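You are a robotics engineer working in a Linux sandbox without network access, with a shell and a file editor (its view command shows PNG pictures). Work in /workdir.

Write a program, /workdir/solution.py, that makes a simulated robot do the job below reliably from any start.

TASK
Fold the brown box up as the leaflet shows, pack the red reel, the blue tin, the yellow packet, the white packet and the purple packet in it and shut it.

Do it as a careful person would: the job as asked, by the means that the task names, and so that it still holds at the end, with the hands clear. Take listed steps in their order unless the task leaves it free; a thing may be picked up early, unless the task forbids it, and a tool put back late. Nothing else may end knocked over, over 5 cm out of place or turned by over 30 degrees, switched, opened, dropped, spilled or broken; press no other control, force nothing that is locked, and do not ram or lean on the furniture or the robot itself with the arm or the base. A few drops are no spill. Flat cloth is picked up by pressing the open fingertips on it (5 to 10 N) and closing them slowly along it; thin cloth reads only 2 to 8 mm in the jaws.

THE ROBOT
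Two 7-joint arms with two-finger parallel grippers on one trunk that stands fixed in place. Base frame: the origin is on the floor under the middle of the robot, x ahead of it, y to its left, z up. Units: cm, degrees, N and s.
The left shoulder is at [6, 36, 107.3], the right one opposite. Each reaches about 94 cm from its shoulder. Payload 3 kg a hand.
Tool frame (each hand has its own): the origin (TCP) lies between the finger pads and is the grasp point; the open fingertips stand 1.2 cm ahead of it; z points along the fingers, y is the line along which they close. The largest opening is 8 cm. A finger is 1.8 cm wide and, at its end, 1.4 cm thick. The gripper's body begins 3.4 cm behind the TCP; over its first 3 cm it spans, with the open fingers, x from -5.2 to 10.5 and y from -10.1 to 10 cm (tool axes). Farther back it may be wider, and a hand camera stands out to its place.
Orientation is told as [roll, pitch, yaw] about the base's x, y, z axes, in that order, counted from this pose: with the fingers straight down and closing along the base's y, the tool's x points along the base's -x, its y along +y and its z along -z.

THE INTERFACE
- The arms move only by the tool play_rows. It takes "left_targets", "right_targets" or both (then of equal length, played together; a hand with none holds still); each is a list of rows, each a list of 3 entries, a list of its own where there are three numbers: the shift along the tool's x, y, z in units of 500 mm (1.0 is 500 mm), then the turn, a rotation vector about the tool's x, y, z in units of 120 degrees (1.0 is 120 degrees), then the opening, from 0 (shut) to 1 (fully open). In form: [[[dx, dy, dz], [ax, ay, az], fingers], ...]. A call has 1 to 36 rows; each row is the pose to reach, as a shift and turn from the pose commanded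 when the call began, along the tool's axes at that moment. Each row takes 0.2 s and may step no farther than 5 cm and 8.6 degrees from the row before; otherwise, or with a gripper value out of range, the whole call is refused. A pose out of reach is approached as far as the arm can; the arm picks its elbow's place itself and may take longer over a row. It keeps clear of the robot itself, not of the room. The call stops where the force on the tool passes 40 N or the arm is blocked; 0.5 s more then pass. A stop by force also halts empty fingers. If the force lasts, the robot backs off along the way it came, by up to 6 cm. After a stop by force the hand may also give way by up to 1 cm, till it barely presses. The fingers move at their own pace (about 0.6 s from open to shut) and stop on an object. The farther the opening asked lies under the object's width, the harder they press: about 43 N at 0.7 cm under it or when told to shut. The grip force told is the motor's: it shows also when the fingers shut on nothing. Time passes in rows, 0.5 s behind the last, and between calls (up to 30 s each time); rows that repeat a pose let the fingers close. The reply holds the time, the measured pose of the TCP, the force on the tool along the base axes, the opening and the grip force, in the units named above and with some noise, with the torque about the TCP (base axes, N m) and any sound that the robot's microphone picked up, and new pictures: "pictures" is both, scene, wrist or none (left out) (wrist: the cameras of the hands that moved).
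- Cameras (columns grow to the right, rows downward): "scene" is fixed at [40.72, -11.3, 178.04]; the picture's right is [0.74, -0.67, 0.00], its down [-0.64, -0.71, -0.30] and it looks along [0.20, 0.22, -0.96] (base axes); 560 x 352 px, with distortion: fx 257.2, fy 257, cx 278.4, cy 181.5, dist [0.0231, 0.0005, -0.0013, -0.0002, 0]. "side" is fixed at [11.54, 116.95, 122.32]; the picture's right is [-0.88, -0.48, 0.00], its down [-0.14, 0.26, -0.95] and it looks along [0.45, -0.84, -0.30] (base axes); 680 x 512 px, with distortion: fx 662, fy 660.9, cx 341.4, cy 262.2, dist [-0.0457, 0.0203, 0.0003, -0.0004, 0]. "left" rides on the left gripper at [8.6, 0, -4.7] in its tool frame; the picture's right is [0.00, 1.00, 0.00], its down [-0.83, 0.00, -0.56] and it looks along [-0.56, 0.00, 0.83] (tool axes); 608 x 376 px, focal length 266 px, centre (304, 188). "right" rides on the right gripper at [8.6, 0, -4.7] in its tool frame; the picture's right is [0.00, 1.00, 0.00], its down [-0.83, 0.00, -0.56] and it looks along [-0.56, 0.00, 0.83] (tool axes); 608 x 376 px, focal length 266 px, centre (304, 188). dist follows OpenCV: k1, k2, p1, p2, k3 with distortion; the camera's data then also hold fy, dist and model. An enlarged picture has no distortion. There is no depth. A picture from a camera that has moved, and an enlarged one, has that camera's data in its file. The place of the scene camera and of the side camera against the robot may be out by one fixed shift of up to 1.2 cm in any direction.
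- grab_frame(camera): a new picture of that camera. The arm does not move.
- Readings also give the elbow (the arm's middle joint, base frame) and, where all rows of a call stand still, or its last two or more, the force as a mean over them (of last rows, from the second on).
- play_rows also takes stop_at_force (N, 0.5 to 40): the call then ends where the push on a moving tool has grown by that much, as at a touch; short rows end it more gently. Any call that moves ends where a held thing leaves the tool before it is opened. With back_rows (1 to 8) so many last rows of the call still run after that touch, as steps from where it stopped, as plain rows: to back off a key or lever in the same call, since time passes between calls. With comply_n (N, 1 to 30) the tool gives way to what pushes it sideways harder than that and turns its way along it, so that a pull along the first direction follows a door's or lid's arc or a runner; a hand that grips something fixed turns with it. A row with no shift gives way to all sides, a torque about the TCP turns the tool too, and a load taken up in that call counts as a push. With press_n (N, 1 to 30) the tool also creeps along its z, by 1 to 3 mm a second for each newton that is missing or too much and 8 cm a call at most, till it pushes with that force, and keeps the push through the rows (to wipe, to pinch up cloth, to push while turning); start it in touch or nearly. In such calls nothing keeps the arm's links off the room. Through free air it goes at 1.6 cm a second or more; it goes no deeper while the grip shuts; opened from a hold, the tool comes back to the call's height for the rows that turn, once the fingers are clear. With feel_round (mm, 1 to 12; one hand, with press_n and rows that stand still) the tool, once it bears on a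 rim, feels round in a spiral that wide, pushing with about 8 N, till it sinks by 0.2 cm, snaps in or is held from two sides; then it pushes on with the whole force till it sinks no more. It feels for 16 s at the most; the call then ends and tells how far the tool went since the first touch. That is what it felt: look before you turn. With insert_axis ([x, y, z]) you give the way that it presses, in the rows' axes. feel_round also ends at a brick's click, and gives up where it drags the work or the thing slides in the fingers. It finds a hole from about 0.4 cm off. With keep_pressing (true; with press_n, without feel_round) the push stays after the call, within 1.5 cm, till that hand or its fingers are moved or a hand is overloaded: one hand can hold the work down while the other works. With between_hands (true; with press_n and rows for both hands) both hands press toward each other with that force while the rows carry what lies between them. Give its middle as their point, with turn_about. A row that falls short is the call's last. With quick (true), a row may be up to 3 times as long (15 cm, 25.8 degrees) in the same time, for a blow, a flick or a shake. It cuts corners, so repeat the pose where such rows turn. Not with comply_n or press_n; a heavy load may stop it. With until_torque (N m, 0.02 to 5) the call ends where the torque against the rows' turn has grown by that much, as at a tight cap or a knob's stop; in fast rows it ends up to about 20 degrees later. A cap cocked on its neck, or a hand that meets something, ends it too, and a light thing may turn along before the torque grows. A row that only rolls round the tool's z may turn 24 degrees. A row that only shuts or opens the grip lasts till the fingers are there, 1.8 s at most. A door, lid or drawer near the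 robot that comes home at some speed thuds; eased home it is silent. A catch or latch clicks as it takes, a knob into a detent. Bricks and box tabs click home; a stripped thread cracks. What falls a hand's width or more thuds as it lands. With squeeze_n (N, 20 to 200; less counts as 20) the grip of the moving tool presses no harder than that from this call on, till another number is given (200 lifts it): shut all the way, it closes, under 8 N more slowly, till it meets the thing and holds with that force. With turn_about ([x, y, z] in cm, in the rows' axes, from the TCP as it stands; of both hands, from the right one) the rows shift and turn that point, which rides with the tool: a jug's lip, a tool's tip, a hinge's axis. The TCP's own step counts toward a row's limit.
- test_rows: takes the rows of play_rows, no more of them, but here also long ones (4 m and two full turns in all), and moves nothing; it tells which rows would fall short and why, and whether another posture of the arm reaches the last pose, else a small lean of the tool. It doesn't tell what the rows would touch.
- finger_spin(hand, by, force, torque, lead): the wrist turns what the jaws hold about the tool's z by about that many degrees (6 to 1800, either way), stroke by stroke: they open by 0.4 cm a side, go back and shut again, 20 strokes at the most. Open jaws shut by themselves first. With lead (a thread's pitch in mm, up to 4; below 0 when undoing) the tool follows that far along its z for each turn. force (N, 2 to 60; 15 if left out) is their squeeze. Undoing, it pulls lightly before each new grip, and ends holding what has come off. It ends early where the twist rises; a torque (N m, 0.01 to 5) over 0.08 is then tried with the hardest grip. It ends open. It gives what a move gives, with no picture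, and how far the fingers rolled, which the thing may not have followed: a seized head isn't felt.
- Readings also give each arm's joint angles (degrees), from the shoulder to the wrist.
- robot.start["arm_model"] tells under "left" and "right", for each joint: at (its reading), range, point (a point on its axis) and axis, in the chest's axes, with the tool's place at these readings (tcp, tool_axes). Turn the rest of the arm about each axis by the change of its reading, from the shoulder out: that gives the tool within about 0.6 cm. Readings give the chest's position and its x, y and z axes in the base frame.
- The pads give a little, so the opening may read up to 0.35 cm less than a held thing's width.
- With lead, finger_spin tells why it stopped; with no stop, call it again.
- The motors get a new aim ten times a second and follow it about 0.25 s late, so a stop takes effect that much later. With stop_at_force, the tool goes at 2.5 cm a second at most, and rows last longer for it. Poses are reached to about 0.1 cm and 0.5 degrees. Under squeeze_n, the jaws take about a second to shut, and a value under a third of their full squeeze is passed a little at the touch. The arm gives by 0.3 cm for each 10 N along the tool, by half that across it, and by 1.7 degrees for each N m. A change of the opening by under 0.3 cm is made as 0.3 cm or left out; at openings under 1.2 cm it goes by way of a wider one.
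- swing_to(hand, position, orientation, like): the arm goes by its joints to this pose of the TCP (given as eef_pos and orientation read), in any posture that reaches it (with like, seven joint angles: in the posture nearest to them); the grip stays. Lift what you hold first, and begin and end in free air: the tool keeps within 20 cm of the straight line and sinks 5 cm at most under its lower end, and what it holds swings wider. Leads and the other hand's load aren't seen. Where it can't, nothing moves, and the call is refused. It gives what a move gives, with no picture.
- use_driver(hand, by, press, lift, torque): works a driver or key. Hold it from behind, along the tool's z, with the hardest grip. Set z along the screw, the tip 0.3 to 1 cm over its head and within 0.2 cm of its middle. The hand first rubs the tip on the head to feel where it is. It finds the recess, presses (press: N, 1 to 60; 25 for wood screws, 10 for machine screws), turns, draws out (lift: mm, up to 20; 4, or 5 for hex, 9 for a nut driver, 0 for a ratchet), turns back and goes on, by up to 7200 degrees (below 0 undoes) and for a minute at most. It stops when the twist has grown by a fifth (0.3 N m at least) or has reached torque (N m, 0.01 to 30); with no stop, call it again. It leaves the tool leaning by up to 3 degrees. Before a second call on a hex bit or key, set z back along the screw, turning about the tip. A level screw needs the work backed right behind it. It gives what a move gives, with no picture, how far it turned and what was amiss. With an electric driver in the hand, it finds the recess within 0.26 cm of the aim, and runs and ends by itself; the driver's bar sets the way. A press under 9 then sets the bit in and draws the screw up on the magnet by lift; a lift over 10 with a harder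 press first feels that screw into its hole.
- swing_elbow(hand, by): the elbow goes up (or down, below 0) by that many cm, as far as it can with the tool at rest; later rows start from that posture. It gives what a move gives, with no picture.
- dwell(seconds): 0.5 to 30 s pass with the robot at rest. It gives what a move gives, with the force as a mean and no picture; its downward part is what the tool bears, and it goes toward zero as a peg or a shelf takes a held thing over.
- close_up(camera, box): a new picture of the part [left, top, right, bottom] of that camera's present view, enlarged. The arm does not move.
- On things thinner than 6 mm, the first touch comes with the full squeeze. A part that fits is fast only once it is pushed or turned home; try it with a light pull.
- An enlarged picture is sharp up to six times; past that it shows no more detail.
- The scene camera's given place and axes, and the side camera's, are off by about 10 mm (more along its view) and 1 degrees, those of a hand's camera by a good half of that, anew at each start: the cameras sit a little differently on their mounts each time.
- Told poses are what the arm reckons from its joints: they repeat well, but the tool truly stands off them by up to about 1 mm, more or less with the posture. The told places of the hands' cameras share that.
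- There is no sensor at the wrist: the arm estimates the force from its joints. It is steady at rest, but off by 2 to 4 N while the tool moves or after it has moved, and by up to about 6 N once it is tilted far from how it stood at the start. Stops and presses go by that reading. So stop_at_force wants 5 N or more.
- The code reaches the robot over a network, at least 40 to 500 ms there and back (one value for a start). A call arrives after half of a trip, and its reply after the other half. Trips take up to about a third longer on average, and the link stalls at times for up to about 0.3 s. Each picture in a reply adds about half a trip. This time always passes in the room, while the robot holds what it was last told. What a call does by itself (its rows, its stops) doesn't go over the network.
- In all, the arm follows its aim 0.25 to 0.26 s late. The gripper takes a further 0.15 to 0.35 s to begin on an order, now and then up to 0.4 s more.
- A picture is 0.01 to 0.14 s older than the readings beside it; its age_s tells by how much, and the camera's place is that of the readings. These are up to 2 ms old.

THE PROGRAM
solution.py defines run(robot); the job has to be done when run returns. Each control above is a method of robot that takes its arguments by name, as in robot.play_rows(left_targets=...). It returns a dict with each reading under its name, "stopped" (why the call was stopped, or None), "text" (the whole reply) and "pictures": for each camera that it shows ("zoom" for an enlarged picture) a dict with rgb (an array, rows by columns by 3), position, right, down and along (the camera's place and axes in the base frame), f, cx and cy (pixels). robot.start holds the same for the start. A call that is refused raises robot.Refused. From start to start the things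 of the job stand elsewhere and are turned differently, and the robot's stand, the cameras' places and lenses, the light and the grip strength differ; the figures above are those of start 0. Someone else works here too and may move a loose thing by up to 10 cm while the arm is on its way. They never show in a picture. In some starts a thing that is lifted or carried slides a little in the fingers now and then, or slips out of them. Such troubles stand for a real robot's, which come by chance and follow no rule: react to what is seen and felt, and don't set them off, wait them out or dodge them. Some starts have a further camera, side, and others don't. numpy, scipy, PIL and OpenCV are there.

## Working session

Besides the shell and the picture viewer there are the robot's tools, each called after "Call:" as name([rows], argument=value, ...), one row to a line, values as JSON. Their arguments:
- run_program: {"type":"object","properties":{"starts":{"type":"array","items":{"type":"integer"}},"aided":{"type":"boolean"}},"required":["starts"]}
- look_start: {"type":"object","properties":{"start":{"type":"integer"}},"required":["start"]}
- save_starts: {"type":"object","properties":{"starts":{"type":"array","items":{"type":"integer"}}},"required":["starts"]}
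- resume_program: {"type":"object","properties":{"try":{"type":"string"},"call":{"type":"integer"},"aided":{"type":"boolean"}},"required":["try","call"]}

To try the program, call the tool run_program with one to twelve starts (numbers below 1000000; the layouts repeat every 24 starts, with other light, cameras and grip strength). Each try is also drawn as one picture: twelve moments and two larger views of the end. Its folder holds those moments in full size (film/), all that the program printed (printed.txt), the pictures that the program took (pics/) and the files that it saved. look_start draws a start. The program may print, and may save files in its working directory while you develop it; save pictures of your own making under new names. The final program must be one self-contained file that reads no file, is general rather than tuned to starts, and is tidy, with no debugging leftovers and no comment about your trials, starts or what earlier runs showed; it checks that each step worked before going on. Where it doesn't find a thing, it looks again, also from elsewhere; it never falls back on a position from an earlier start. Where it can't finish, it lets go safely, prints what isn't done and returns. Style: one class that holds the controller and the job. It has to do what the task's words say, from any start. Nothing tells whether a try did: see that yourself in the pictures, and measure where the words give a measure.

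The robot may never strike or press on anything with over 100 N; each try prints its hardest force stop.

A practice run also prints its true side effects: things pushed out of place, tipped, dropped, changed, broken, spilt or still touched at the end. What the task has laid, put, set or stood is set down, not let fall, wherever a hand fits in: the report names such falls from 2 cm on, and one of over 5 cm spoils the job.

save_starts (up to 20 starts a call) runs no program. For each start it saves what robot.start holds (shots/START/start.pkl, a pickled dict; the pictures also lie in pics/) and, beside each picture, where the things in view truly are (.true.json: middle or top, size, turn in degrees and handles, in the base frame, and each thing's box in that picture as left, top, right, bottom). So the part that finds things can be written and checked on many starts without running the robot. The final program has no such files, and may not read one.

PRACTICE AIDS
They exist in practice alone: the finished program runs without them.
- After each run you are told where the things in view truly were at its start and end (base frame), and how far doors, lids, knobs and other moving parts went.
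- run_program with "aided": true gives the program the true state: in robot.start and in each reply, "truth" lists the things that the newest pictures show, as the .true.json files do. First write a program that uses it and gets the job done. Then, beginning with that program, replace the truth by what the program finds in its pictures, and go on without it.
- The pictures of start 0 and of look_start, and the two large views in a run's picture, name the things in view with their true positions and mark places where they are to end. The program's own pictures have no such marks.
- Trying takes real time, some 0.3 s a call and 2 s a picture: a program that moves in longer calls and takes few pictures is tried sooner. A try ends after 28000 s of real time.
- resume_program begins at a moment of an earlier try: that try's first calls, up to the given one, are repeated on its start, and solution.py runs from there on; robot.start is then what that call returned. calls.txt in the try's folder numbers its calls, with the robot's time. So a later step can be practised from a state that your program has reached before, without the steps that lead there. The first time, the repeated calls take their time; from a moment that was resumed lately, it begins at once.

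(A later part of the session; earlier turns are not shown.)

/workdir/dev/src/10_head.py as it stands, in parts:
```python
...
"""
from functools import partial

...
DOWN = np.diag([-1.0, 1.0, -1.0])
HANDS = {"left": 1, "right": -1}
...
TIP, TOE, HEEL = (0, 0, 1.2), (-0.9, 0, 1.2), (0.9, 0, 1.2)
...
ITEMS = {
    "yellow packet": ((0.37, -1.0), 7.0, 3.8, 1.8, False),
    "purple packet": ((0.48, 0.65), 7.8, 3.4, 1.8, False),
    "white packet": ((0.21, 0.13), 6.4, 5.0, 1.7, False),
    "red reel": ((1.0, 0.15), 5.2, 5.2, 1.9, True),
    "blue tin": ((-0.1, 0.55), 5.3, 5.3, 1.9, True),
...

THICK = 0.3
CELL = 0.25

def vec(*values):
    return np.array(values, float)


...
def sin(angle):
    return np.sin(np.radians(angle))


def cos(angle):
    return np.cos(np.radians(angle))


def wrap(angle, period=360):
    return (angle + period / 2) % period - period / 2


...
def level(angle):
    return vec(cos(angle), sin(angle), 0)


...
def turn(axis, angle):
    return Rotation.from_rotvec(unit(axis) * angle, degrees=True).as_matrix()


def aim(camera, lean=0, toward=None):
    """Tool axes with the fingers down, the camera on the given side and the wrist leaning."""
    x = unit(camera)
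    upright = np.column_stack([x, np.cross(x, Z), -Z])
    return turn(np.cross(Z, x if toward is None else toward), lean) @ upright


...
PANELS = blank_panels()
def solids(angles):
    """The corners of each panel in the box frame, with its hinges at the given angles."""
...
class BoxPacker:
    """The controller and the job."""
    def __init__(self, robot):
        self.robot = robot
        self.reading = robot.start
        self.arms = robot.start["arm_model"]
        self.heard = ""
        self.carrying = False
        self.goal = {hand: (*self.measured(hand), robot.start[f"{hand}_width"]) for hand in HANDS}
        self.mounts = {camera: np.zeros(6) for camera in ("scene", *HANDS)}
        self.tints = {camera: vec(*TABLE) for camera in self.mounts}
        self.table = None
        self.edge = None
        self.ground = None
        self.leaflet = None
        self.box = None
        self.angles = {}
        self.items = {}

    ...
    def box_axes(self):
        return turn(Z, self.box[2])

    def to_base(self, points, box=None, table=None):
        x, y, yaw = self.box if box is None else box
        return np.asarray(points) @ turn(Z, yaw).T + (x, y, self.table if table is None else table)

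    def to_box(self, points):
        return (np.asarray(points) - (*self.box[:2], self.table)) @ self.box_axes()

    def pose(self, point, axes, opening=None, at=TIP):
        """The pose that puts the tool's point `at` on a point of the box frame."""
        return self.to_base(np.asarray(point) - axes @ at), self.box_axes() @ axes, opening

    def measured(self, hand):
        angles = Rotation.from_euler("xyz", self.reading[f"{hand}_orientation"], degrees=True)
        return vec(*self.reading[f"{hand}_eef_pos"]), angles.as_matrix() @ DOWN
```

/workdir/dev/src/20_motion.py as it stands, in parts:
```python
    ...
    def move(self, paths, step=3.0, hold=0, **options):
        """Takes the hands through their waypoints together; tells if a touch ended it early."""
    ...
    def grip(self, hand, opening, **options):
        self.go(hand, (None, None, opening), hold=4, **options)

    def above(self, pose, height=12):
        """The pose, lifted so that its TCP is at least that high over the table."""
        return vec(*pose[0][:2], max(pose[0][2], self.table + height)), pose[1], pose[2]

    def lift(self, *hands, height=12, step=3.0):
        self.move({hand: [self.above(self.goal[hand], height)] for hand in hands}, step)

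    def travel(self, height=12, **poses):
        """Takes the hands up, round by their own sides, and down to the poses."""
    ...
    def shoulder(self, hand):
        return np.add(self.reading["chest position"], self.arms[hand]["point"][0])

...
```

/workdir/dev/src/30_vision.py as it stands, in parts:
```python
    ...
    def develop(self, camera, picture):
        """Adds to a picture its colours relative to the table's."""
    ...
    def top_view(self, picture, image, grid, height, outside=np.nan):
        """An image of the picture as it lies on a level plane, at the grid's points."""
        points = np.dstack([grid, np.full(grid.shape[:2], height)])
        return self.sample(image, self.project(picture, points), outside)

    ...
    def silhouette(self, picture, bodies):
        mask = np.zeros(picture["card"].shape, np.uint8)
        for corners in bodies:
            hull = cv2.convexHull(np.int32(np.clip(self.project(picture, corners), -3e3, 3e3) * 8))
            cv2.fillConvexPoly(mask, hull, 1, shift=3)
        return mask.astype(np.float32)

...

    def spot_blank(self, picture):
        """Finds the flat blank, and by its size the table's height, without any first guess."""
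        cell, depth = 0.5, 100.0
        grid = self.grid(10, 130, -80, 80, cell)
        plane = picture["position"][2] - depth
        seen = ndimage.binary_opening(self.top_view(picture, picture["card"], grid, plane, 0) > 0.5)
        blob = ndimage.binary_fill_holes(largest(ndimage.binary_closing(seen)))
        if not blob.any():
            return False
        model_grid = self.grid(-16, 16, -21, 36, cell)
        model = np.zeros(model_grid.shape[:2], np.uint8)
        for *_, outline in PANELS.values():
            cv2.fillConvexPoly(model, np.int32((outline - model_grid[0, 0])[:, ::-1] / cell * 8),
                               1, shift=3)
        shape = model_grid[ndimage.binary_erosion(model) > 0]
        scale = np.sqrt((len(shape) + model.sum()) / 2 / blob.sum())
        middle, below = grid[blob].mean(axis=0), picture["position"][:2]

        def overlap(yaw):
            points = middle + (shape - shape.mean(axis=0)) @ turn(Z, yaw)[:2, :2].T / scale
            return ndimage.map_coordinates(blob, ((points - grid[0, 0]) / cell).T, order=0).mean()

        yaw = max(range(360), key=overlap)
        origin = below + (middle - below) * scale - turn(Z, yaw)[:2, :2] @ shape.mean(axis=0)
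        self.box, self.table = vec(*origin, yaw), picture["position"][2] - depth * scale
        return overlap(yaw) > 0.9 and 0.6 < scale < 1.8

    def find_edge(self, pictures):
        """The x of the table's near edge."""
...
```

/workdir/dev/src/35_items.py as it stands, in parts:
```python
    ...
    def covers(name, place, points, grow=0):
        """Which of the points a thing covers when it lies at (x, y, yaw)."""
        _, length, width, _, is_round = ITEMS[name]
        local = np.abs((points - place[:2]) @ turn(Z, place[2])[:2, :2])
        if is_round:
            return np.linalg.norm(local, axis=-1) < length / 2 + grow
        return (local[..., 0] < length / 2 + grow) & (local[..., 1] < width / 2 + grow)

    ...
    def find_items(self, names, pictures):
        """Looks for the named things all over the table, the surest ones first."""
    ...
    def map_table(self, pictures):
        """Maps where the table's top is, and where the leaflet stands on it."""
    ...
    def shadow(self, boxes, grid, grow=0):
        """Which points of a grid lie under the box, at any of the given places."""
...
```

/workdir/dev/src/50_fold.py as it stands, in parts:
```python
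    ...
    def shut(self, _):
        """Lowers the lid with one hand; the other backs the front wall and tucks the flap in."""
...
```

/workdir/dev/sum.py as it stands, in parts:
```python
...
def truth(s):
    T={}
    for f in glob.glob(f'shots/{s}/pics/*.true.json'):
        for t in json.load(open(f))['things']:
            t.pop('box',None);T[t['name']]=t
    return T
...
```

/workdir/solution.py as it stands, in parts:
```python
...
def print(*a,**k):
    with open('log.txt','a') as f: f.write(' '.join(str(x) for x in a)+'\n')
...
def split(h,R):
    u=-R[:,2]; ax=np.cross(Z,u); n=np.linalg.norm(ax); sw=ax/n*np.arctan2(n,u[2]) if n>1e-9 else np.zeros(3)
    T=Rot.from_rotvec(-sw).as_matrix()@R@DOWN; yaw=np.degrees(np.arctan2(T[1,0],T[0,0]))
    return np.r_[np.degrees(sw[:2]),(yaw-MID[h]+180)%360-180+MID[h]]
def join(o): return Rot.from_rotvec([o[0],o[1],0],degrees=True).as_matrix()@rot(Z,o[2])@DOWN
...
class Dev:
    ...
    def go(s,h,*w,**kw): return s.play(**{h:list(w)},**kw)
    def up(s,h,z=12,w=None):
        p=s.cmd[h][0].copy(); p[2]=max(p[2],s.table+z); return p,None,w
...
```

View /tmp/g2.png

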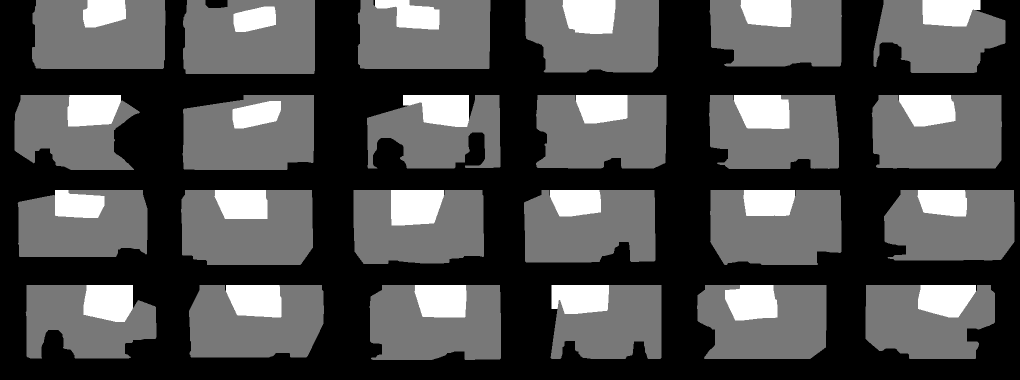

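```bash
cd /workdir; python3 - <<'E'
p='dev/src/30_vision.py'; s=open(p).read()
s=s.replace('''        cell, depth = 0.5, 100.0
        grid = self.grid(10, 130, -80, 80, cell)
        plane = picture["position"][2] - depth
''','''        cell, plane = 0.5, self.reading["chest position"][2] - 30
        grid, depth = self.grid(10, 130, -80, 80, cell), picture["position"][2] - plane
''')
s=s.replace('''    def spot_blank(''','''    def search_box(self, pictures):
        """Finds the box roughly after it has been pushed some way."""
        grid, margin, options = self.grid(cell=1), 14, []
        seen = [np.pad(np.nan_to_num(self.top_view(p, p["card"], grid, self.table) - 0.4), margin)
                for p in pictures]
        for twist in range(-40, 41, 4):
            box = self.box + (0, 0, twist)
            bodies = [self.to_base(corners, box) for corners in solids(self.angles).values()]
            score = sum(cv2.matchTemplate(
                view, self.top_view(p, self.silhouette(p, bodies), grid, self.table, 0), cv2.TM_CCORR)
                for p, view in zip(pictures, seen))
            shift = np.subtract(np.unravel_index(score.argmax(), score.shape), margin)
            options.append((score.max(), box + (*shift, 0)))
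        self.box = max(options, key=lambda option: option[0])[1]

    def spot_blank(''')
open(p,'w').write(s)
p='dev/src/10_head.py'; s=open(p).read()
s=s.replace('from functools import partial','from contextlib import suppress\nfrom functools import partial')
s=s.replace('''THICK = 0.3
''','''# Where each thing goes in the box, and along which axis the fingers close on it there.
SLOTS = {
    "yellow packet": ((5.1, -2.8), X),
    "purple packet": ((-5.3, -2.8), X),
    "white packet": ((0, -1.7), Y),
    "red reel": ((-4.2, 4.2), X),
    "blue tin": ((4.2, 4.2), X),
}

THICK = 0.3
MIDDLE = (0, 7.4, 0)
''')
s=s.replace('''    def pose(self, point''','''    def overhang(self, y):
        """The x of the table's edge in the box frame, at that y."""
        return (self.edge - self.box[0] + y * sin(self.box[2])) / cos(self.box[2])

    def pose(self, point''')
open(p,'w').write(s)
E
cat > dev/src/40_layout.py <<'E'

    # ---------------------------------------------------------------- looking about

    def park(self, *hands):
        """Takes hands out to the sides, from where their cameras overlook the table."""
        height = self.reading["chest position"][2] - 5
        self.move({hand: [(vec(*self.goal[hand][0][:2], max(self.goal[hand][0][2], height)), None, None),
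                          (vec(34, 58 * HANDS[hand], height), aim(vec(-1, -0.6 * HANDS[hand], 0)), 8)]
                   for hand in hands}, step=4)
        for hand in hands:
            self.spread_elbow(hand)

    def survey(self):
        """Finds the blank, the table and the things, and calibrates the cameras on the blank."""
        self.park(*HANDS)
        pictures = self.snap("scene", *HANDS)
        if not self.spot_blank(pictures[0]):
            self.go("left", (vec(60, 5, self.goal["left"][0][2] + 25), aim(-X, -30), 8))
            if not self.spot_blank(self.snap("left")[0]):
                raise RuntimeError("the blank is nowhere to be seen")
            self.park("left")
        middle = np.clip(self.to_base(MIDDLE), (55, -10, 0), (68, 8, np.inf))
        for dx, dy, height, camera, lean in ((0, 21, 26, 90, 0), (2, 22, 22, 60, -8),
                                             (-6, 19, 20, 135, 16), (-10, 22, 24, 180, -18)):
            with suppress(RuntimeError):
                self.move({hand: [(middle + (dx, side * dy, height),
                                   aim(level(side * camera), lean), 8)]
                           for hand, side in HANDS.items()}, step=4)
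            pictures += self.snap(*HANDS)
        if self.fit_box(pictures, PANELS, (30, 20, 10, 5, 3, 3), calibrate=True) < 300:
            raise RuntimeError("the blank's outline can't be made out")
        self.edge = self.find_edge(pictures[3:7])
        self.map_table(pictures)
        self.find_items(ITEMS, pictures)
        for name in ITEMS:
            if name not in self.items:
                self.search_item(name)

    def search_item(self, name):
        """Looks for a thing from one place after another."""
        for x, y, camera in ((0, 0, 0), (25, 35, 180), (8, 42, 90), (22, 26, 90)):
            if y:
                self.travel(**{hand: (vec(min(self.edge + x, 72), side * y, self.table + 24),
                                      aim(level(side * camera)), 8) for hand, side in HANDS.items()})
            else:
                self.park(*HANDS)
            self.find_items([name], self.snap("scene", *HANDS))
            if name in self.items:
                return
        raise RuntimeError(f"the {name} is nowhere to be seen")

    def look(self):
        """Takes the hands to either end of the box, and finds the box again in their pictures."""
        middle = self.to_base(MIDDLE)
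        self.travel(**{hand: (middle + (2, 23 * side, 22), aim(side * Y), 8)
                       for hand, side in HANDS.items()})
        pictures = self.snap("scene", *HANDS)
        trusted = self.trusted()
        if self.fit_box(pictures, trusted, (20, 10, 5, 3)) < 40:
            self.search_box(pictures)
            if self.fit_box(pictures, trusted, (20, 10, 5, 3)) < 30:
                raise RuntimeError("the box can't be made out")
        return pictures

    def trusted(self):
        """The panels that lie flat or are locked upright."""
        names = []
        for name, (parent, *_) in PANELS.items():
            if self.angles.get(name, 0) in (0, 90) and (parent is None or parent in names):
                names.append(name)
        return names

    # ---------------------------------------------------------------- dragging the blank

    def route(self):
        """The box's way to its working place, where it overhangs the edge, as legs of places."""
        twist = wrap(120 - self.box[2]) + 60
        count = max(1, int(np.ceil(abs(twist) / 45)))
        stops = [vec(*self.to_base(MIDDLE)[:2], self.box[2])]
        stops += [vec(self.edge + (5 if leg == count else 8), 5 - MIDDLE[1],
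                      self.box[2] + twist * leg / count) for leg in range(1, count + 1)]
        return [[place - turn(Z, place[2]) @ MIDDLE
                 for place in np.linspace(start, start + 1.05 * (end - start), 9)]
                for start, end in zip(stops, stops[1:])]

    def drag(self, places):
        """Presses on the card with both hands and draws it through the places."""
        spots = [(x, y, THICK) for x in range(-6, 5, 2) for y in range(17, 28, 2)]
        spots += [(x, -8.3, 5.6) if self.angles.get("front") else (x, -17, THICK) for x in (-4, 0, 4)]
        if not self.angles:
            spots += [(x, y, THICK) for x in range(-13, 14, 2) for y in range(-12, 13, 2)]
        spots = np.array(spots, float)
        tracks = np.array([self.to_base(spots, place) for place in places])
        middle = np.mean([self.to_base(MIDDLE, place) for place in places], axis=0)
        chosen = {}
        for hand, side in HANDS.items():
            reach = np.linalg.norm((tracks - self.shoulder(hand))[..., :2], axis=2).max(axis=0)
            offset = tracks.mean(axis=0) - middle
            merit = -abs(side * offset[:, 1] - 16) - 0.5 * abs(offset[:, 0] - 1)
            usable = (tracks[..., 0].min(axis=0) > self.edge + 3) & (reach < 77)
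            chosen[hand] = spots[np.argmax(merit - 100 * ~usable)]
        apart = (chosen["left"] - chosen["right"]) * (1, 1, 0)

        def pressing(hand, depth):
            return self.pose(chosen[hand] - depth * Z, aim(HANDS[hand] * apart), 0)

        self.travel(**{hand: pressing(hand, -1) for hand in HANDS})
        self.move({hand: [pressing(hand, 0.45)] for hand in HANDS}, step=0.4, hold=1)
        paths = {hand: [] for hand in HANDS}
        for self.box in places:
            for hand in HANDS:
                paths[hand].append(pressing(hand, 0.45))
        self.move(paths, step=0.9, hold=1)
        self.lift(*HANDS)

    def lay_out(self):
        """Brings the box to its working place."""
        for _ in range(10):
            askew = max(abs(self.overhang(y) - 5) for y in (-20, 35))
            if askew < 0.9 and cos(self.box[2]) < -0.9 and abs(self.box[1] - 5) < 2:
                return
            route = self.route()
            swept = self.shadow([place for leg in route for place in leg], self.grid(cell=1), 5)
            for name in self.by_nearness():
                if self.under(name, swept):
                    self.stow(name, swept | self.work_area())
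            self.drag(route[0])
            self.look()
        raise RuntimeError("the box can't be drawn to the table's edge")

    # ---------------------------------------------------------------- sliding the things

    def hand_for(self, name):
        return "left" if self.items[name][1] > -3 else "right"

    def by_nearness(self):
        """The things, those that are farthest from the middle of the table first."""
        return sorted(self.items, key=lambda name: -abs(self.items[name][1]))

    def under(self, name, area):
        """Whether a thing's middle lies in an area, given on a grid of 1 cm."""
        row, column = np.round(self.items[name][:2] - self.grid()[0, 0]).astype(int)
        return area[row, column]

    def work_area(self):
        """Where a thing's middle may not lie while the hands work on the box."""
        x, y = np.moveaxis(self.grid(cell=1) - (self.edge + 5, 5), 2, 0)
        return ((-41 < y) & (y < 25) & (x < 21)) | ((-27 < y) & (y < 8)) | ((-48 < y) & (y < 35) & (x < 8))

    def clearances(self, name):
        """For each point of the table, how far a thing there would be from all that matters."""
        grid, step = self.grid(cell=1), int(1 / CELL)
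        others = np.zeros(grid.shape[:2], bool)
        for other in set(self.items) - {name}:
            others |= self.covers(other, self.items[other], grid)
        free = {"rim": self.ground[::step, ::step], "leaflet": ~self.leaflet[::step, ::step],
                "box": ~self.shadow([self.box], grid), "others": ~others}
        gaps = {key: ndimage.distance_transform_edt(mask) for key, mask in free.items()}
        gaps["shoulder"] = np.linalg.norm(grid - self.shoulder(self.hand_for(name))[:2], axis=2)
        return gaps

    def handy(self, name, spare=0):
        """Where on the table a thing can be gripped from above."""
        gaps = self.clearances(name)
        return ((gaps["shoulder"] < 77 - spare) & (gaps["leaflet"] > 10 + spare)
                & (gaps["box"] > 10 + spare) & (gaps["others"] > 5 + spare) & (gaps["rim"] > 2 + 2 * spare))

    def way_out(self, name, taken):
        """The shortest way past all else to a handy place outside the taken area."""
        gaps = self.clearances(name)
        cost = 1 + sum(np.maximum(5.5 - gaps[key], 0) ** 2 for key in ("rim", "box", "others"))
        cost += np.maximum(8 - gaps["leaflet"], 0) + np.maximum(gaps["shoulder"] - 82, 0)
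        distance = np.where(self.handy(name, 2.5) & ~ndimage.binary_dilation(taken, iterations=2),
                            0, np.inf)
        plus = ndimage.generate_binary_structure(2, 1)
        for _ in range(80):
            distance = np.minimum.reduce([distance, ndimage.minimum_filter(distance, 3) + 1.4 * cost,
                                          ndimage.minimum_filter(distance, footprint=plus) + cost])
        origin = self.grid()[0, 0]
        cells = [np.round(self.items[name][:2] - origin).astype(int)]
        if np.isinf(distance[tuple(cells[0])]):
            raise RuntimeError(f"there is no room for the {name}")
        while distance[tuple(cells[-1])] > 0:
            row, column = cells[-1]
            near = distance[row - 1:row + 2, column - 1:column + 2]
            cells.append(cells[-1] + np.unravel_index(near.argmin(), near.shape) - 1)
        way = ndimage.uniform_filter1d(np.array(cells, float), 3, axis=0, mode="nearest")
        return self.items[name][:2] + way - way[0]

    def home_in(self, name, hand, pose, bottom=0):
        """Hovers over a thing till it lies where the hand's camera last saw it."""
        for _ in range(5):
            expected = self.items[name].copy()
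            hover = pose(self.items[name])
            self.travel(10, **{hand: self.above(hover, 10)})
            if not self.refine_item(name, self.snap(hand), 12, bottom):
                return False
            if np.linalg.norm((self.items[name] - expected)[:2]) < 1.5:
                return True
        return False

    def slide(self, name, hand, plan, bottom=0):
        """Presses a fingertip on a thing and draws it along the planned way, if it is there."""
        def on_top(place, depth=0.35):
            inward = self.shoulder(hand)[:2] - place[:2]
            reach = np.linalg.norm(inward)
            point = vec(*(place[:2] + inward / reach * np.clip(reach - 85, 0, 1.2)),
                        self.table + bottom + ITEMS[name][3] - depth)
            axes = aim(-X, lean, vec(*inward, 0))
            return point - axes @ (HEEL if lean else TIP), axes, 0

        farthest = np.linalg.norm(plan() - self.shoulder(hand)[:2], axis=1).max()
        lean = np.clip(2.6 * (farthest - 74), 0, 31)
        if not self.home_in(name, hand, on_top, bottom):
            return self.search_item(name)
        way = plan()
        self.go(hand, on_top(way[0], -1))
        self.go(hand, on_top(way[0]), step=0.3, hold=1)
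        self.go(hand, *map(on_top, way), step=1.5, hold=1)
        self.lift(hand, height=10)
        self.items[name][:2] = way[-1]
        if not self.refine_item(name, self.snap(hand), 12, bottom):
            self.search_item(name)

    def stow(self, name, taken):
        """Slides a thing out of the taken area, to where it can be picked up."""
        for _ in range(4):
            if self.under(name, self.handy(name) & ~taken):
                return
            hand = self.hand_for(name)
            self.park(*(set(HANDS) - {hand}))
            self.slide(name, hand, partial(self.way_out, name, taken))
        raise RuntimeError(f"the {name} can't be slid out of the way")
E
cat > dev/src/60_pack.py <<'E'

    # ---------------------------------------------------------------- packing

    def span(self, name):
        """The thing's size between the fingers."""
        return ITEMS[name][1 if SLOTS[name][1] is Y else 2]

    def grasp(self, name, hand, place):
        """The pose in which the hand holds a thing that lies on the table."""
        natural = 180 - 50 * HANDS[hand]
        if ITEMS[name][4]:
            cameras = natural + np.arange(-75, 76, 15)
        else:
            camera = place[2] + (90 if SLOTS[name][1] is Y else 0)
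            cameras = [natural + wrap(camera - natural, 180)]
        others = [self.items[other][:2] for other in self.items if other != name]

        def crowding(camera):
            fingers = [place[:2] + 4.5 * level(camera + k)[:2] for k in (90, -90)]
            gap = min((np.linalg.norm(f - o) for f in fingers for o in others), default=9)
            return abs(camera - natural) + 100 * max(7 - gap, 0)

        axes = aim(level(min(cameras, key=crowding)))
        return vec(*place[:2], self.table + 0.85 + 1.2), axes, min(self.span(name) + 2.4, 8)

    def pick(self, name, hand):
        if not self.home_in(name, hand, partial(self.grasp, name, hand)):
            raise RuntimeError(f"the {name} isn't where it was")
        pose = self.grasp(name, hand, self.items[name])
        self.go(hand, self.above(pose, 4))
        if self.go(hand, pose, step=0.5, stop_at_force=8):
            raise RuntimeError(f"something is in the way of the {name}")
        self.go(hand, (None, None, 0), hold=7, squeeze_n=20)
        self.carrying = True
        self.lift(hand, height=4, step=1)
        self.check_grip(name, hand)

    def check_grip(self, name, hand):
        if abs(self.reading[f"{hand}_width"] - self.span(name) + 0.1) > 0.6:
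            raise RuntimeError(f"the {name} isn't in the fingers")

    def put(self, name, hand):
        """Carries a thing low over the table and round the lid, and sets it down in its slot."""
        slot, closing = SLOTS[name]
        axes = aim(HANDS[hand] * (X if closing is Y else -Y))
        start = self.to_box(self.goal[hand][0])
        way = []
        if start[1] > 4:
            lane = aim(-X)
            way += [self.pose((min(start[0], -10), max(start[1], 30), 3), lane),
                    self.pose((-17.5, 26, 7.5), lane), self.pose((-17.5, 4, 7.5), lane),
                    self.pose((-11, -4, 7.5), lane)]
        elif start[1] < -24:
            way += [self.pose((np.clip(start[0], -12, -2), -22, 3), axes),
                    self.pose((np.clip(slot[0], -12, -2), -15, 7.5), axes)]
        else:
            way += [self.above(self.goal[hand], 8.7)]
        self.go(hand, *way, self.pose((*slot, 7.5), axes), step=2.5)
        self.check_grip(name, hand)
        self.go(hand, self.pose((*slot, THICK + 3.3), axes), step=1.5)
        self.go(hand, self.pose((*slot, THICK + 0.8), axes), step=0.3, stop_at_force=6)
        self.carrying = False
        self.grip(hand, self.span(name) + 0.7)
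        self.lift(hand, step=1.5)
        self.items[name] = vec(*self.to_base((*slot, 0))[:2], 0)

    def packed(self, name):
        """Whether a thing lies in the box, clear of where the wings and the flap go."""
        grid = self.grid(-16, 16, -16, 16, 0.2)
        under = grid[self.covers(name, self.items[name], self.to_base(np.dstack([grid, grid[..., 0] * 0]))[..., :2])]
        return len(under) > 0 and (under.min(axis=0) > (-9.1, -7.2)).all() and (under.max(axis=0) < (9.1, 8.1)).all()

    def pack(self, name):
        for _ in range(5):
            self.stow(name, np.zeros(self.grid(cell=1).shape[:2], bool))
            hand = self.hand_for(name)
            try:
                self.pick(name, hand)
                self.put(name, hand)
                self.look()
                if self.refine_item(name, self.snap("left", "scene"), 4, THICK) and self.packed(name):
                    return
            except RuntimeError:
                self.withdraw()
            self.search_item(name)
            if self.packed(name):
                return
        raise RuntimeError(f"the {name} isn't in the box")
E
cat > dev/src/90_job.py <<'E'

    # ---------------------------------------------------------------- the job

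    def withdraw(self):
        """Lets go and takes both hands up."""
        self.carrying = False
        for hand in HANDS:
            with suppress(RuntimeError):
                self.grip(hand, min(self.reading[f"{hand}_width"] + 1, 8))
                self.lift(hand, step=1.5)

    def fold(self, name, action, rest):
        self.lay_out()
        action(name)
        self.angles.update(rest)
        self.look()

    def clear_table(self):
        self.lay_out()
        for name in self.by_nearness():
            self.stow(name, self.work_area())

    def push_on(self):
        """Pushes the box wholly onto the table."""
        def beside(x):
            return self.pose((x, 0, 2.5), aim(X), 8, TOE)

        self.travel(left=beside(12))
        self.go("left", beside(3), step=0.7, hold=1)
        self.go("left", beside(5))
        self.lift("left")
        self.box[0] += 7.3
        self.look()

    def steps(self):
        tray = dict.fromkeys([n for n in PANELS if n.endswith(("side", "front ear"))]
                             + ["front", "rim", "inner"], 90)
        folds = [(name, self.fold_side, {name: 80}) for name in ("far side", "near side")]
        folds += [(name, self.fold_ear, {name: 84 if "front" in name else 98})
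                  for name in ("far front ear", "near front ear", "far back ear", "near back ear")]
        folds += [("front", self.roll_front, tray)]
        folds += [(name, self.fold_wing, {name: 97}) for name in ("far wing", "near wing")]
        folds += [("flap", self.fold_flap, {"flap": 79}),
                  ("back", self.raise_back, {"back": 57, "lid": 22})]
        return ([("find the blank and the things", self.survey),
                 ("lay the blank out", self.clear_table)]
                + [(f"fold the {fold[0]}", partial(self.fold, *fold)) for fold in folds]
                + [(f"pack the {name}", partial(self.pack, name)) for name in SLOTS]
                + [("shut the box", partial(self.fold, "lid", self.shut,
                                            dict.fromkeys(("back", "lid", "flap"), 90))),
                   ("push the box onto the table", self.push_on)])

    def work(self):
        steps = self.steps()
        for index, (_, step) in enumerate(steps):
            try:
                step()
            except (RuntimeError, self.robot.Refused) as trouble:
                self.withdraw()
                print(f"Stopped: {trouble}. Not done:", ", ".join(name for name, _ in steps[index:]))
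                return
        print("The box is folded, packed and shut.")


def run(robot):
    BoxPacker(robot).work()
E
cat > dev/wrap.py <<'E'


# ======== dev wrapper (not part of the final program) ========
import pickle, base64, traceback, json, builtins
np.set_printoptions(suppress=True, linewidth=200, precision=2)
def log(*a):
    with open('log.txt', 'a') as f: f.write(' '.join(str(x) for x in a) + '\n')
def hand_boxes(w):
    B=[(-2.2,2.2,-10.1,10.1,-6,-3.4),(-3.1,3.1,-10.1,10.1,-10,-6),(-5.2,-3,-1.3,1.3,-8.5,-4.5),(7.3,10.6,-1.4,1.4,-8.5,-5.2),(3,7.3,-.6,.6,-10.3,-7.3),(-4.2,4.2,-8.8,4.2,-15,-10),(-1,1,4,10,-12.5,-10),(-4.5,4.5,-4.5,4.5,-25,-15)]
    for k in(1,-1): B+=[(-.9,.9,*sorted((k*w/2,k*(w/2+1.18))),-.8,1.2),(-1.05,1.05,*sorted((k*w/2,k*(w/2+2.6))),-3.4,-.8)]
    return np.array(B).reshape(-1,3,2)
_G=np.array([(a,b,c) for a in(0,.5,1) for b in np.linspace(0,1,7) for c in(0,.5,1)])
def cloud(w):
    B=hand_boxes(w); return (B[:,None,:,0]+_G[None]*(B[:,None,:,1]-B[:,None,:,0])).reshape(-1,3)
def gap(a,b):
    if np.linalg.norm(a[0]-b[0])>45: return 9
    out=[]
    for (p,R,w),(q,S,v) in((a,b),(b,a)):
        P=(cloud(w)@R.T+p-q)@S; B=hand_boxes(v); D=np.maximum(B[None,:,:,0]-P[:,None],P[:,None]-B[None,:,:,1])
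        out.append((np.linalg.norm(np.maximum(D,0),axis=2)+np.minimum(D.max(2),0)).min())
    return min(out)
KEEP=('arms','mounts','tints','table','edge','ground','leaflet','box','angles','items')
def where():
    return '/'.join(f'{f.name}' for f in traceback.extract_stack() if hasattr(BoxPacker,f.name) and f.name not in('work','move','go','call','plan_rows','fold'))
class Dev(BoxPacker):
    n=0; trace=()
    def __init__(s,robot):
        if STATE and 'arm_model' not in robot.start: robot.start['arm_model']=None
        super().__init__(robot); s.T={}; s.seen={}; s.dumps=0; s.upd(robot.start)
    def upd(s,r):
        for t in r.get('truth') or []: s.T[t['name']]=t
    def call(s,control,**a):
        r=super().call(control,**a); s.n+=1; s.upd(r)
        extra=[l for l in r['text'].split('\n') if l.strip() and not l.startswith(('t:','left_','right_','chest','left joints','right joints','stops so far','picture','Picture'))]
        if extra and control!='grab_frame': log(f'   #{s.n} ! {where()}:',' | '.join(extra)[:200])
        if control in('play_rows','dwell'):
            F=max(np.linalg.norm(r[h+'_contact_force']) for h in HANDS)
            if F>34: log(f'   #{s.n} force {F:.0f} in {where()}')
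            if s.T and any(k in where() for k in s.trace) and 'travel' not in where(): s.tr(' '.join(f"{h[0]}{s.to_box(s.measured(h)[0]+s.measured(h)[1]@TIP).round(1)} F{(np.array(r[h+'_contact_force'])@s.box_axes()).round(0)} w{r[h+'_width']:.1f}" for h in HANDS if h+'_targets' in a),True)
        return r
    def plan_rows(s,paths,step):
        rows=super().plan_rows(paths,step)
        if GUARD:
            g=min((gap(*[{**s.goal,**row}[h] for h in HANDS]),i) for i,row in enumerate(rows))
            if g[0]<1: log(f'   #{s.n+1} hands {g[0]:.1f} apart, row {g[1]}/{len(rows)} in {where()}')
            if s.edge:
                low=min([c[c[:,0]>s.edge-.3][:,2].min(initial=200) for row in rows for p,R,w in row.values() if p[2]<s.table+9 for c in[cloud(w)[:8*len(_G)]@R.T+p]],default=200)-s.table
                if low<.2: log(f'   #{s.n+1} body {low:.1f} over table in {where()}')
        return rows
    def tr(s,tag='',grab=False):
        if grab: s.call('grab_frame',camera='scene')
        ab=lambda n:''.join(w[0] if w in('left','right') else w[:2].title() for w in n[10:].split())
        ch={k:t['now'] for k,t in s.T.items() if 'now' in t and abs(t['now']-s.seen.get(k,0))>.9}; s.seen.update(ch)
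        b=s.T.get('brown box',{})
        log(f"  #{s.n} t{s.reading['t']:.0f} {tag}",*([b.get('centre'),b.get('yaw'),b.get('tilt')] if b else []),' '.join(f'{ab(k)}={v:.0f}' for k,v in sorted(ch.items())))
    def snap(s,*c):
        P=super().snap(*c); s.raw=[({k:p[k] for k in('rgb','position','right','down','along','f','fy','cx','cy','dist','camera') if k in p}) for p in P]
        if DUMP:
            s.dumps+=1
            pickle.dump(dict(pics=s.raw,reading={k:v for k,v in s.reading.items() if k not in('pictures','truth')},T=s.T,where=where(),step=s.step,state={k:getattr(s,k) for k in KEEP if k not in('ground','leaflet')}),open(f'snap{s.dumps:03d}.pkl','wb'))
        return P
    def fit_box(s,*a,**k):
        s.count=super().fit_box(*a,**k); return s.count
    def look(s,*a,**k):
        P=super().look(*a,**k); s.tr(f'look {s.box} n{s.count}'); return P
    def search_box(s,P): log('   search_box',s.count); return super().search_box(P)
    def search_item(s,n):
        log('   search',n); super().search_item(n); log('   found',s.items[n],s.T.get(n,{}).get('centre'))
    def withdraw(s):
        import sys; log(f'  #{s.n} WITHDRAW',sys.exc_info()[1],[f.name for f in traceback.extract_tb(sys.exc_info()[2])][-6:]); s.tr('',bool(s.T)); return super().withdraw()
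    def refine_item(s,n,*a,**k):
        ok=super().refine_item(n,*a,**k); t=s.T.get(n); log(f'   #{s.n} {where().split("/")[-2]} {n}',ok,s.items[n],*([t['centre'],t['yaw'],t['tilt']] if t else [])); return ok
    def survey(s):
        super().survey(); s.tr(f'survey {s.box} table {s.table:.2f} edge {s.edge:.2f} n{s.count}'); log('  ',*[f'{n[0]}{p.round(0)}' for n,p in s.items.items()])
    def steps(s):
        def wrapped(i,name,step):
            def f():
                s.step=name
                pickle.dump((s.n,i,{k:getattr(s,k) for k in KEEP}),open(f'state{i:02d}.pkl','wb'))
                log(f"== {i} {name} (call {s.n}, t {s.reading['t']:.0f})"); step()
            return name,f
        return [wrapped(i,*x) for i,x in enumerate(super().steps())][FIRST:LAST]
def run(robot):
    d=Dev(robot); d.trace=TRACE
    if STATE:
        import zlib; d.n,_,st=pickle.loads(zlib.decompress(base64.b64decode(STATE))); vars(d).update(st)
    try: MAIN(d)
    except Exception: log(traceback.format_exc()); raise
    log(f"END call {d.n} t {d.reading['t']:.0f}")
MAIN=lambda d:d.work()
E
cat > dev/build.py <<'E'
#!/usr/bin/env python3
"""build.py [final | key=value ...]: first= last= trace=a,b dump=0 guard=0 resume=run:index extra=file"""
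import sys,glob,zlib,base64,pickle
src=''.join(open(f).read() for f in sorted(glob.glob('/workdir/dev/src/*.py')))
if 'final' not in sys.argv:
    o=dict(a.split('=') for a in sys.argv[1:]); state=None; first=int(o.get('first',0))
    if 'resume' in o:
        r,i=o['resume'].split(':'); raw=open(f'/workdir/runs/{r}/state{int(i):02d}.pkl','rb').read(); n,first,_=pickle.loads(raw); print('resume',r,'call',n); state=base64.b64encode(zlib.compress(raw)).decode()
    src+=open('/workdir/dev/wrap.py').read()+f"FIRST,LAST,TRACE,DUMP,GUARD={first},{o.get('last')},{[t for t in o.get('trace','').split(',') if t]},{o.get('dump',1)},{o.get('guard',0)}\nSTATE={state!r}\n"
    if 'extra' in o: src+=open(o['extra']).read()
open('/workdir/solution.py','w').write(src); compile(src,'solution.py','exec')
E
chmod +x dev/build.py
cat > dev/dry.py <<'E'
"""geometry dry run with a fake robot: dry.py layout"""
import sys,os,pickle,types,glob,subprocess
sys.path.insert(0,'/workdir/dev'); os.chdir('/workdir'); from sum import truth
src=''.join(open(f).read() for f in sorted(glob.glob('dev/src/*.py')))+open('dev/wrap.py').read()+'FIRST,LAST,TRACE,DUMP,GUARD,STATE=1,None,[],0,1,None\n'
exec(src)
def log(*a): print(*a)
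class Fake:
    class Refused(Exception): pass
    def __init__(s,n):
        s.start=pickle.load(open(f'/workdir/shots/{n}/start.pkl','rb')); s.r=dict(s.start); s.r['text']=''; s.far={}
    def play_rows(s,**a):
        for h in HANDS:
            rows=a.get(h+'_targets')
            if not rows: continue
            p=np.array(s.r[h+'_eef_pos']); R=Rotation.from_euler('xyz',s.r[h+'_orientation'],degrees=True).as_matrix()@DOWN
            prev=np.zeros(3),Rotation.identity()
            for d,t,w in rows:
                cur=np.array(d)*50,Rotation.from_rotvec(np.array(t)*120,degrees=True)
                assert np.linalg.norm(cur[0]-prev[0])<5 and np.degrees((prev[1].inv()*cur[1]).magnitude())<8.6; prev=cur
                q=p+R@cur[0]; S=R@cur[1].as_matrix(); v=q-S[:,2]*20.7-(6,36*HANDS[h],107.3); ax=v@S[:,2]; rad=np.linalg.norm(v-ax*S[:,2])
                reach=np.hypot(ax,rad-8.8); k=(h,where())
                if reach>70.3 and reach>s.far.get(k,0)+.3: s.far[k]=reach; print(f'   reach {reach:.1f}',*k)
            s.r[h+'_eef_pos']=q; s.r[h+'_orientation']=Rotation.from_matrix(S@DOWN).as_euler('xyz',degrees=True); s.r[h+'_width']=w*8; N=len(rows)
        s.r['t']+=N*.2+.8; return dict(s.r)
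    def dwell(s,seconds): s.r['t']+=seconds; return dict(s.r)
class Dry(Dev):
    def spread_elbow(s,h): pass
    def elbow_angle(s,h,j): return 30
    def snap(s,*c): return []
    def fit_box(s,*a,**k): s.count=99; return 99
    def tr(s,*a): pass
    def refine_item(s,*a): return True
    def check_grip(s,*a): pass
    def packed(s,n): return True
    def measure(s,n,*a): return s.angles[n]
    def slide(s,n,h,plan,*a):
        w=plan(); print(f'   slide {n} {h} {w[0].round()} -> {w[-1].round()} {len(w)}'); super().slide(n,h,plan,*a)
    def drag(s,p): print('   drag',p[0].round(),p[-1].round()); super().drag(p); s.box=p[0]+(p[-1]-p[0])/1.05
if __name__=='__main__':
  LAST=int(sys.argv[1]) or None
  for n in map(int,sys.argv[2:]):
    T=truth(n); d=Dry(Fake(n)); d.table=74.; d.box=vec(*T['brown box']['centre'][:2],T['brown box']['yaw'])
    sc=d.develop('scene',d.robot.start['pictures']['scene']); d.edge=d.find_edge([sc]); d.map_table([sc])
    g=d.grid(); rows=d.ground[(g[:,0,0]>d.edge+5)&(g[:,0,0]<d.edge+40)].mean(0)>.2; d.ground=rows&(g[...,0]>d.edge)&~d.leaflet
    d.items={k:vec(*T[k]['centre'][:2],T[k]['yaw']) for k in ITEMS}; print('LAYOUT',n,round(d.edge,1)); os.chdir('/tmp')
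    d.park(*HANDS); d.work(); os.chdir('/workdir')
E
time python3 dev/dry.py 0 9 2>&1 | cut -c1-150
```

```text
LAYOUT 9 53.0
== 1 lay the blank out (call 1, t 4)
   drag [ 66.   3. 153.] [ 58.   5. 181.]
   slide blue tin left [93. 43.] -> [80. 45.] 15
   slide white packet right [ 91. -40.] -> [ 80. -45.] 12
   slide purple packet right [ 65. -38.] -> [ 66. -43.] 6
   slide yellow packet left [64. 35.] -> [67. 38.] 5
== 2 fold the far side (call 31, t 90)
   reach 71.3 right fold_side/crease/travel
   reach 73.8 right fold_side/crease/travel
   reach 76.2 right fold_side/crease/travel
   reach 78.7 right fold_side/crease/travel
   reach 81.1 right fold_side/crease/travel
   reach 82.7 right fold_side/crease/travel
   reach 83.7 right fold_side/crease/travel
   reach 84.2 right fold_side/crease/travel
   reach 84.5 right fold_side/crease/travel
   reach 84.8 right fold_side/crease/travel
   #34 body -0.3 over table in fold_side/crease
   reach 84.9 right fold_side/crease
   #35 body -0.3 over table in fold_side/crease
   #38 body 0.1 over table in fold_side/crease
   reach 80.9 right look/look/travel
== 3 fold the near side (call 42, t 129)
== 4 fold the far front ear (call 51, t 162)
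== 5 fold the near front ear (call 64, t 196)
== 6 fold the far back ear (call 77, t 229)
== 7 fold the near back ear (call 91, t 265)
== 8 fold the front (call 105, t 300)
   #114 hands 1.0 apart, row 17/18 in roll_front
== 9 fold the far wing (call 155, t 427)
   reach 71.6 right fold_wing/crease/travel
   reach 73.1 right fold_wing/crease/travel
   reach 74.1 right fold_wing/crease/travel
   reach 74.8 right fold_wing/crease/travel
   reach 75.2 right fold_wing/crease/travel
   reach 75.6 right fold_wing/crease/travel
   reach 75.9 right fold_wing/crease/travel
   #158 body -0.1 over table in fold_wing/crease
   reach 76.0 right fold_wing/crease
   #159 body -0.1 over table in fold_wing/crease
== 10 fold the near wing (call 167, t 465)
== 11 fold the flap (call 177, t 500)
== 12 fold the back (call 185, t 529)
== 13 pack the yellow packet (call 198, t 572)
== 14 pack the purple packet (call 209, t 599)
== 15 pack the white packet (call 221, t 633)
   #232 hands -0.1 apart, row 7/9 in pack/put/lift
   #233 hands -0.1 apart, row 0/16 in pack/look/look/travel
== 16 pack the red reel (call 233, t 669)
== 17 pack the blue tin (call 244, t 696)
== 18 shut the box (call 255, t 725)
== 19 push the box onto the table (call 269, t 767)
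The box is folded, packed and shut.
real	0m5.383s
user	0m5.084s
sys	0m0.210s
```

```bash
cd /workdir
cut -c1-190 runs/018_start18/log.txt | head -40; cut -c1-190 runs/017_start18/log.txt | head -12
```

```text
#1 start: [54.4, 2.5, 74.2] 152.0 0 BaWa=-0 FrWa=0 InWa=-0 lBaEa=0 lFrEa=0 lLiWi=0 lSi=0 Li=0 WaTo=0
  #12  r at [-12.11  -0.12   0.3 ] err [-0.1  -0.12  0.7 ] F [ 1.8  5.8 13.1] w 7.97
  #13 25 l at [12.64 -0.03  9.99] err [ 0.06 -0.04 -0.08] F [ 1.  -2.1  0.5] w 7.94
  #13  r at [-12.15  -0.16   0.34] err [-0.15 -0.16  0.74] F [ 0.7  4.4 13. ] w 7.99
#14 : [55.3, 2.2, 78.3] 152.0 24 BaWa=7 FrWa=1 lBaEa=0 lFrEa=0 lSi=23 rBaEa=0 rFrEa=0 rSi=4 WaTo=0
  #15 50 l at [ 6.04 -0.05 18.96] err [ 0.08 -0.06 -0.04] F [ 2.2  1.2 -0.5] w 7.94
  #15  r at [-12.14  -0.17   0.37] err [-0.14 -0.17  0.77] F [ 0.7  3.8 13.5] w 7.99
#16 : [57.5, 1.1, 81.8] 152.0 48 BaWa=16 FrWa=1 lBaEa=0 lFrEa=0 lSi=48 rBaEa=0 rFrEa=0 rSi=7 WaTo=0
#21 pre: [54.4, 2.6, 74.1] 152.0 0 BaWa=1 FrWa=1 lBaEa=0 lFrEa=0 lSi=16 rBaEa=0 rFrEa=0 rSi=1 WaTo=0
  #23  l at [ 3.05 -0.05  0.31] err [ 0.05 -0.05  1.01] F [ 9.6  2.4 29.4] w 7.97
  #24 141 r at [-6.96 -0.01  3.45] err [-0.21 -0.02  0.36] F [-3.8  0.7  4.5] w 7.99
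  #24  l at [ 3.03 -0.06  0.31] err [ 0.03 -0.06  1.01] F [ 9.   2.  29.1] w 7.97
#25 : [54.5, 2.6, 74.1] 152.0 0 BaWa=1 FrWa=0 lBaEa=-4 lFrEa=-4 lSi=137 rBaEa=0 rFrEa=0 rSi=1 WaTo=0
#29 off: [54.5, 2.6, 74.2] 152.0 0 BaWa=1 FrWa=0 lBaEa=-1 lFrEa=-1 lSi=80 rBaEa=0 rFrEa=0 rSi=1 WaTo=0
  #31  r at [-3.05 -0.15  0.31] err [-0.04 -0.15  1.01] F [ 4.7  7.1 20.7] w 7.99
  #32 141 l at [6.87 0.01 3.32] err [0.12 0.01 0.21] F [ 3.9 -0.8  5.8] w 7.94
  #32  r at [-3.1  -0.22  0.3 ] err [-0.1  -0.21  1.  ] F [ 1.3  3.8 19.3] w 7.99
#33 : [54.6, 2.7, 74.1] 152.0 0 BaWa=1 FrWa=0 lBaEa=-1 lFrEa=-1 lSi=80 rBaEa=-5 rFrEa=-5 rSi=137 WaTo=0
#37 off: [54.6, 2.7, 74.2] 152.0 0 BaWa=1 FrWa=0 lBaEa=-1 lFrEa=-1 lSi=80 rBaEa=-1 rFrEa=-1 rSi=80 WaTo=0
#1 start: [54.5, 2.5, 74.1] 152.0 0 BaWa=0 FrWa=0 lBaEa=0 lFrEa=0 lSi=1 rBaEa=0 rFrEa=0 rSi=0 WaTo=0
#5    rest 0s cmd 55 angle 71.4  defl -0.04 Fn -2.4 F [-2.   0.5  1.5]
#8 bent cmd 139 angle 136.8  defl 0.18 Fn 6.9 F [5.9 0.4 3.9]
#10    rest 2s cmd 60 angle 78.6  defl -0.05 Fn -0.4 F [-0.1  1.7  1.8]
#13 bent cmd 139 angle 136.5  defl 0.19 Fn 5.2 F [2.3 2.  5. ]
#15    rest 4s cmd 60 angle 80.7  defl -0.01 Fn -1.2 F [-0.9  0.6  2.4]
#18 bent cmd 139 angle 136.9  defl 0.16 Fn 5.4 F [1.6 0.2 5.9]
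#20    rest 8s cmd 60 angle 81.4  defl 0.01 Fn -1.0 F [-0.7  2.4  2.1]
#23 bent cmd 139 angle 136.5  defl 0.17 Fn 7.1 F [4.8 0.7 5.2]
#25    rest 16s cmd 60 angle 81.4  defl -0.02 Fn -1.3 F [-1.1 -0.   1.2]
#28 bent cmd 139 angle 136.2  defl 0.17 Fn 6.4 F [ 3.9 -0.4  5.1]
#30    rest 30s cmd 60 angle 81.4  defl -0.01 Fn -0.8 F [-0.6  0.9  1.5]
```

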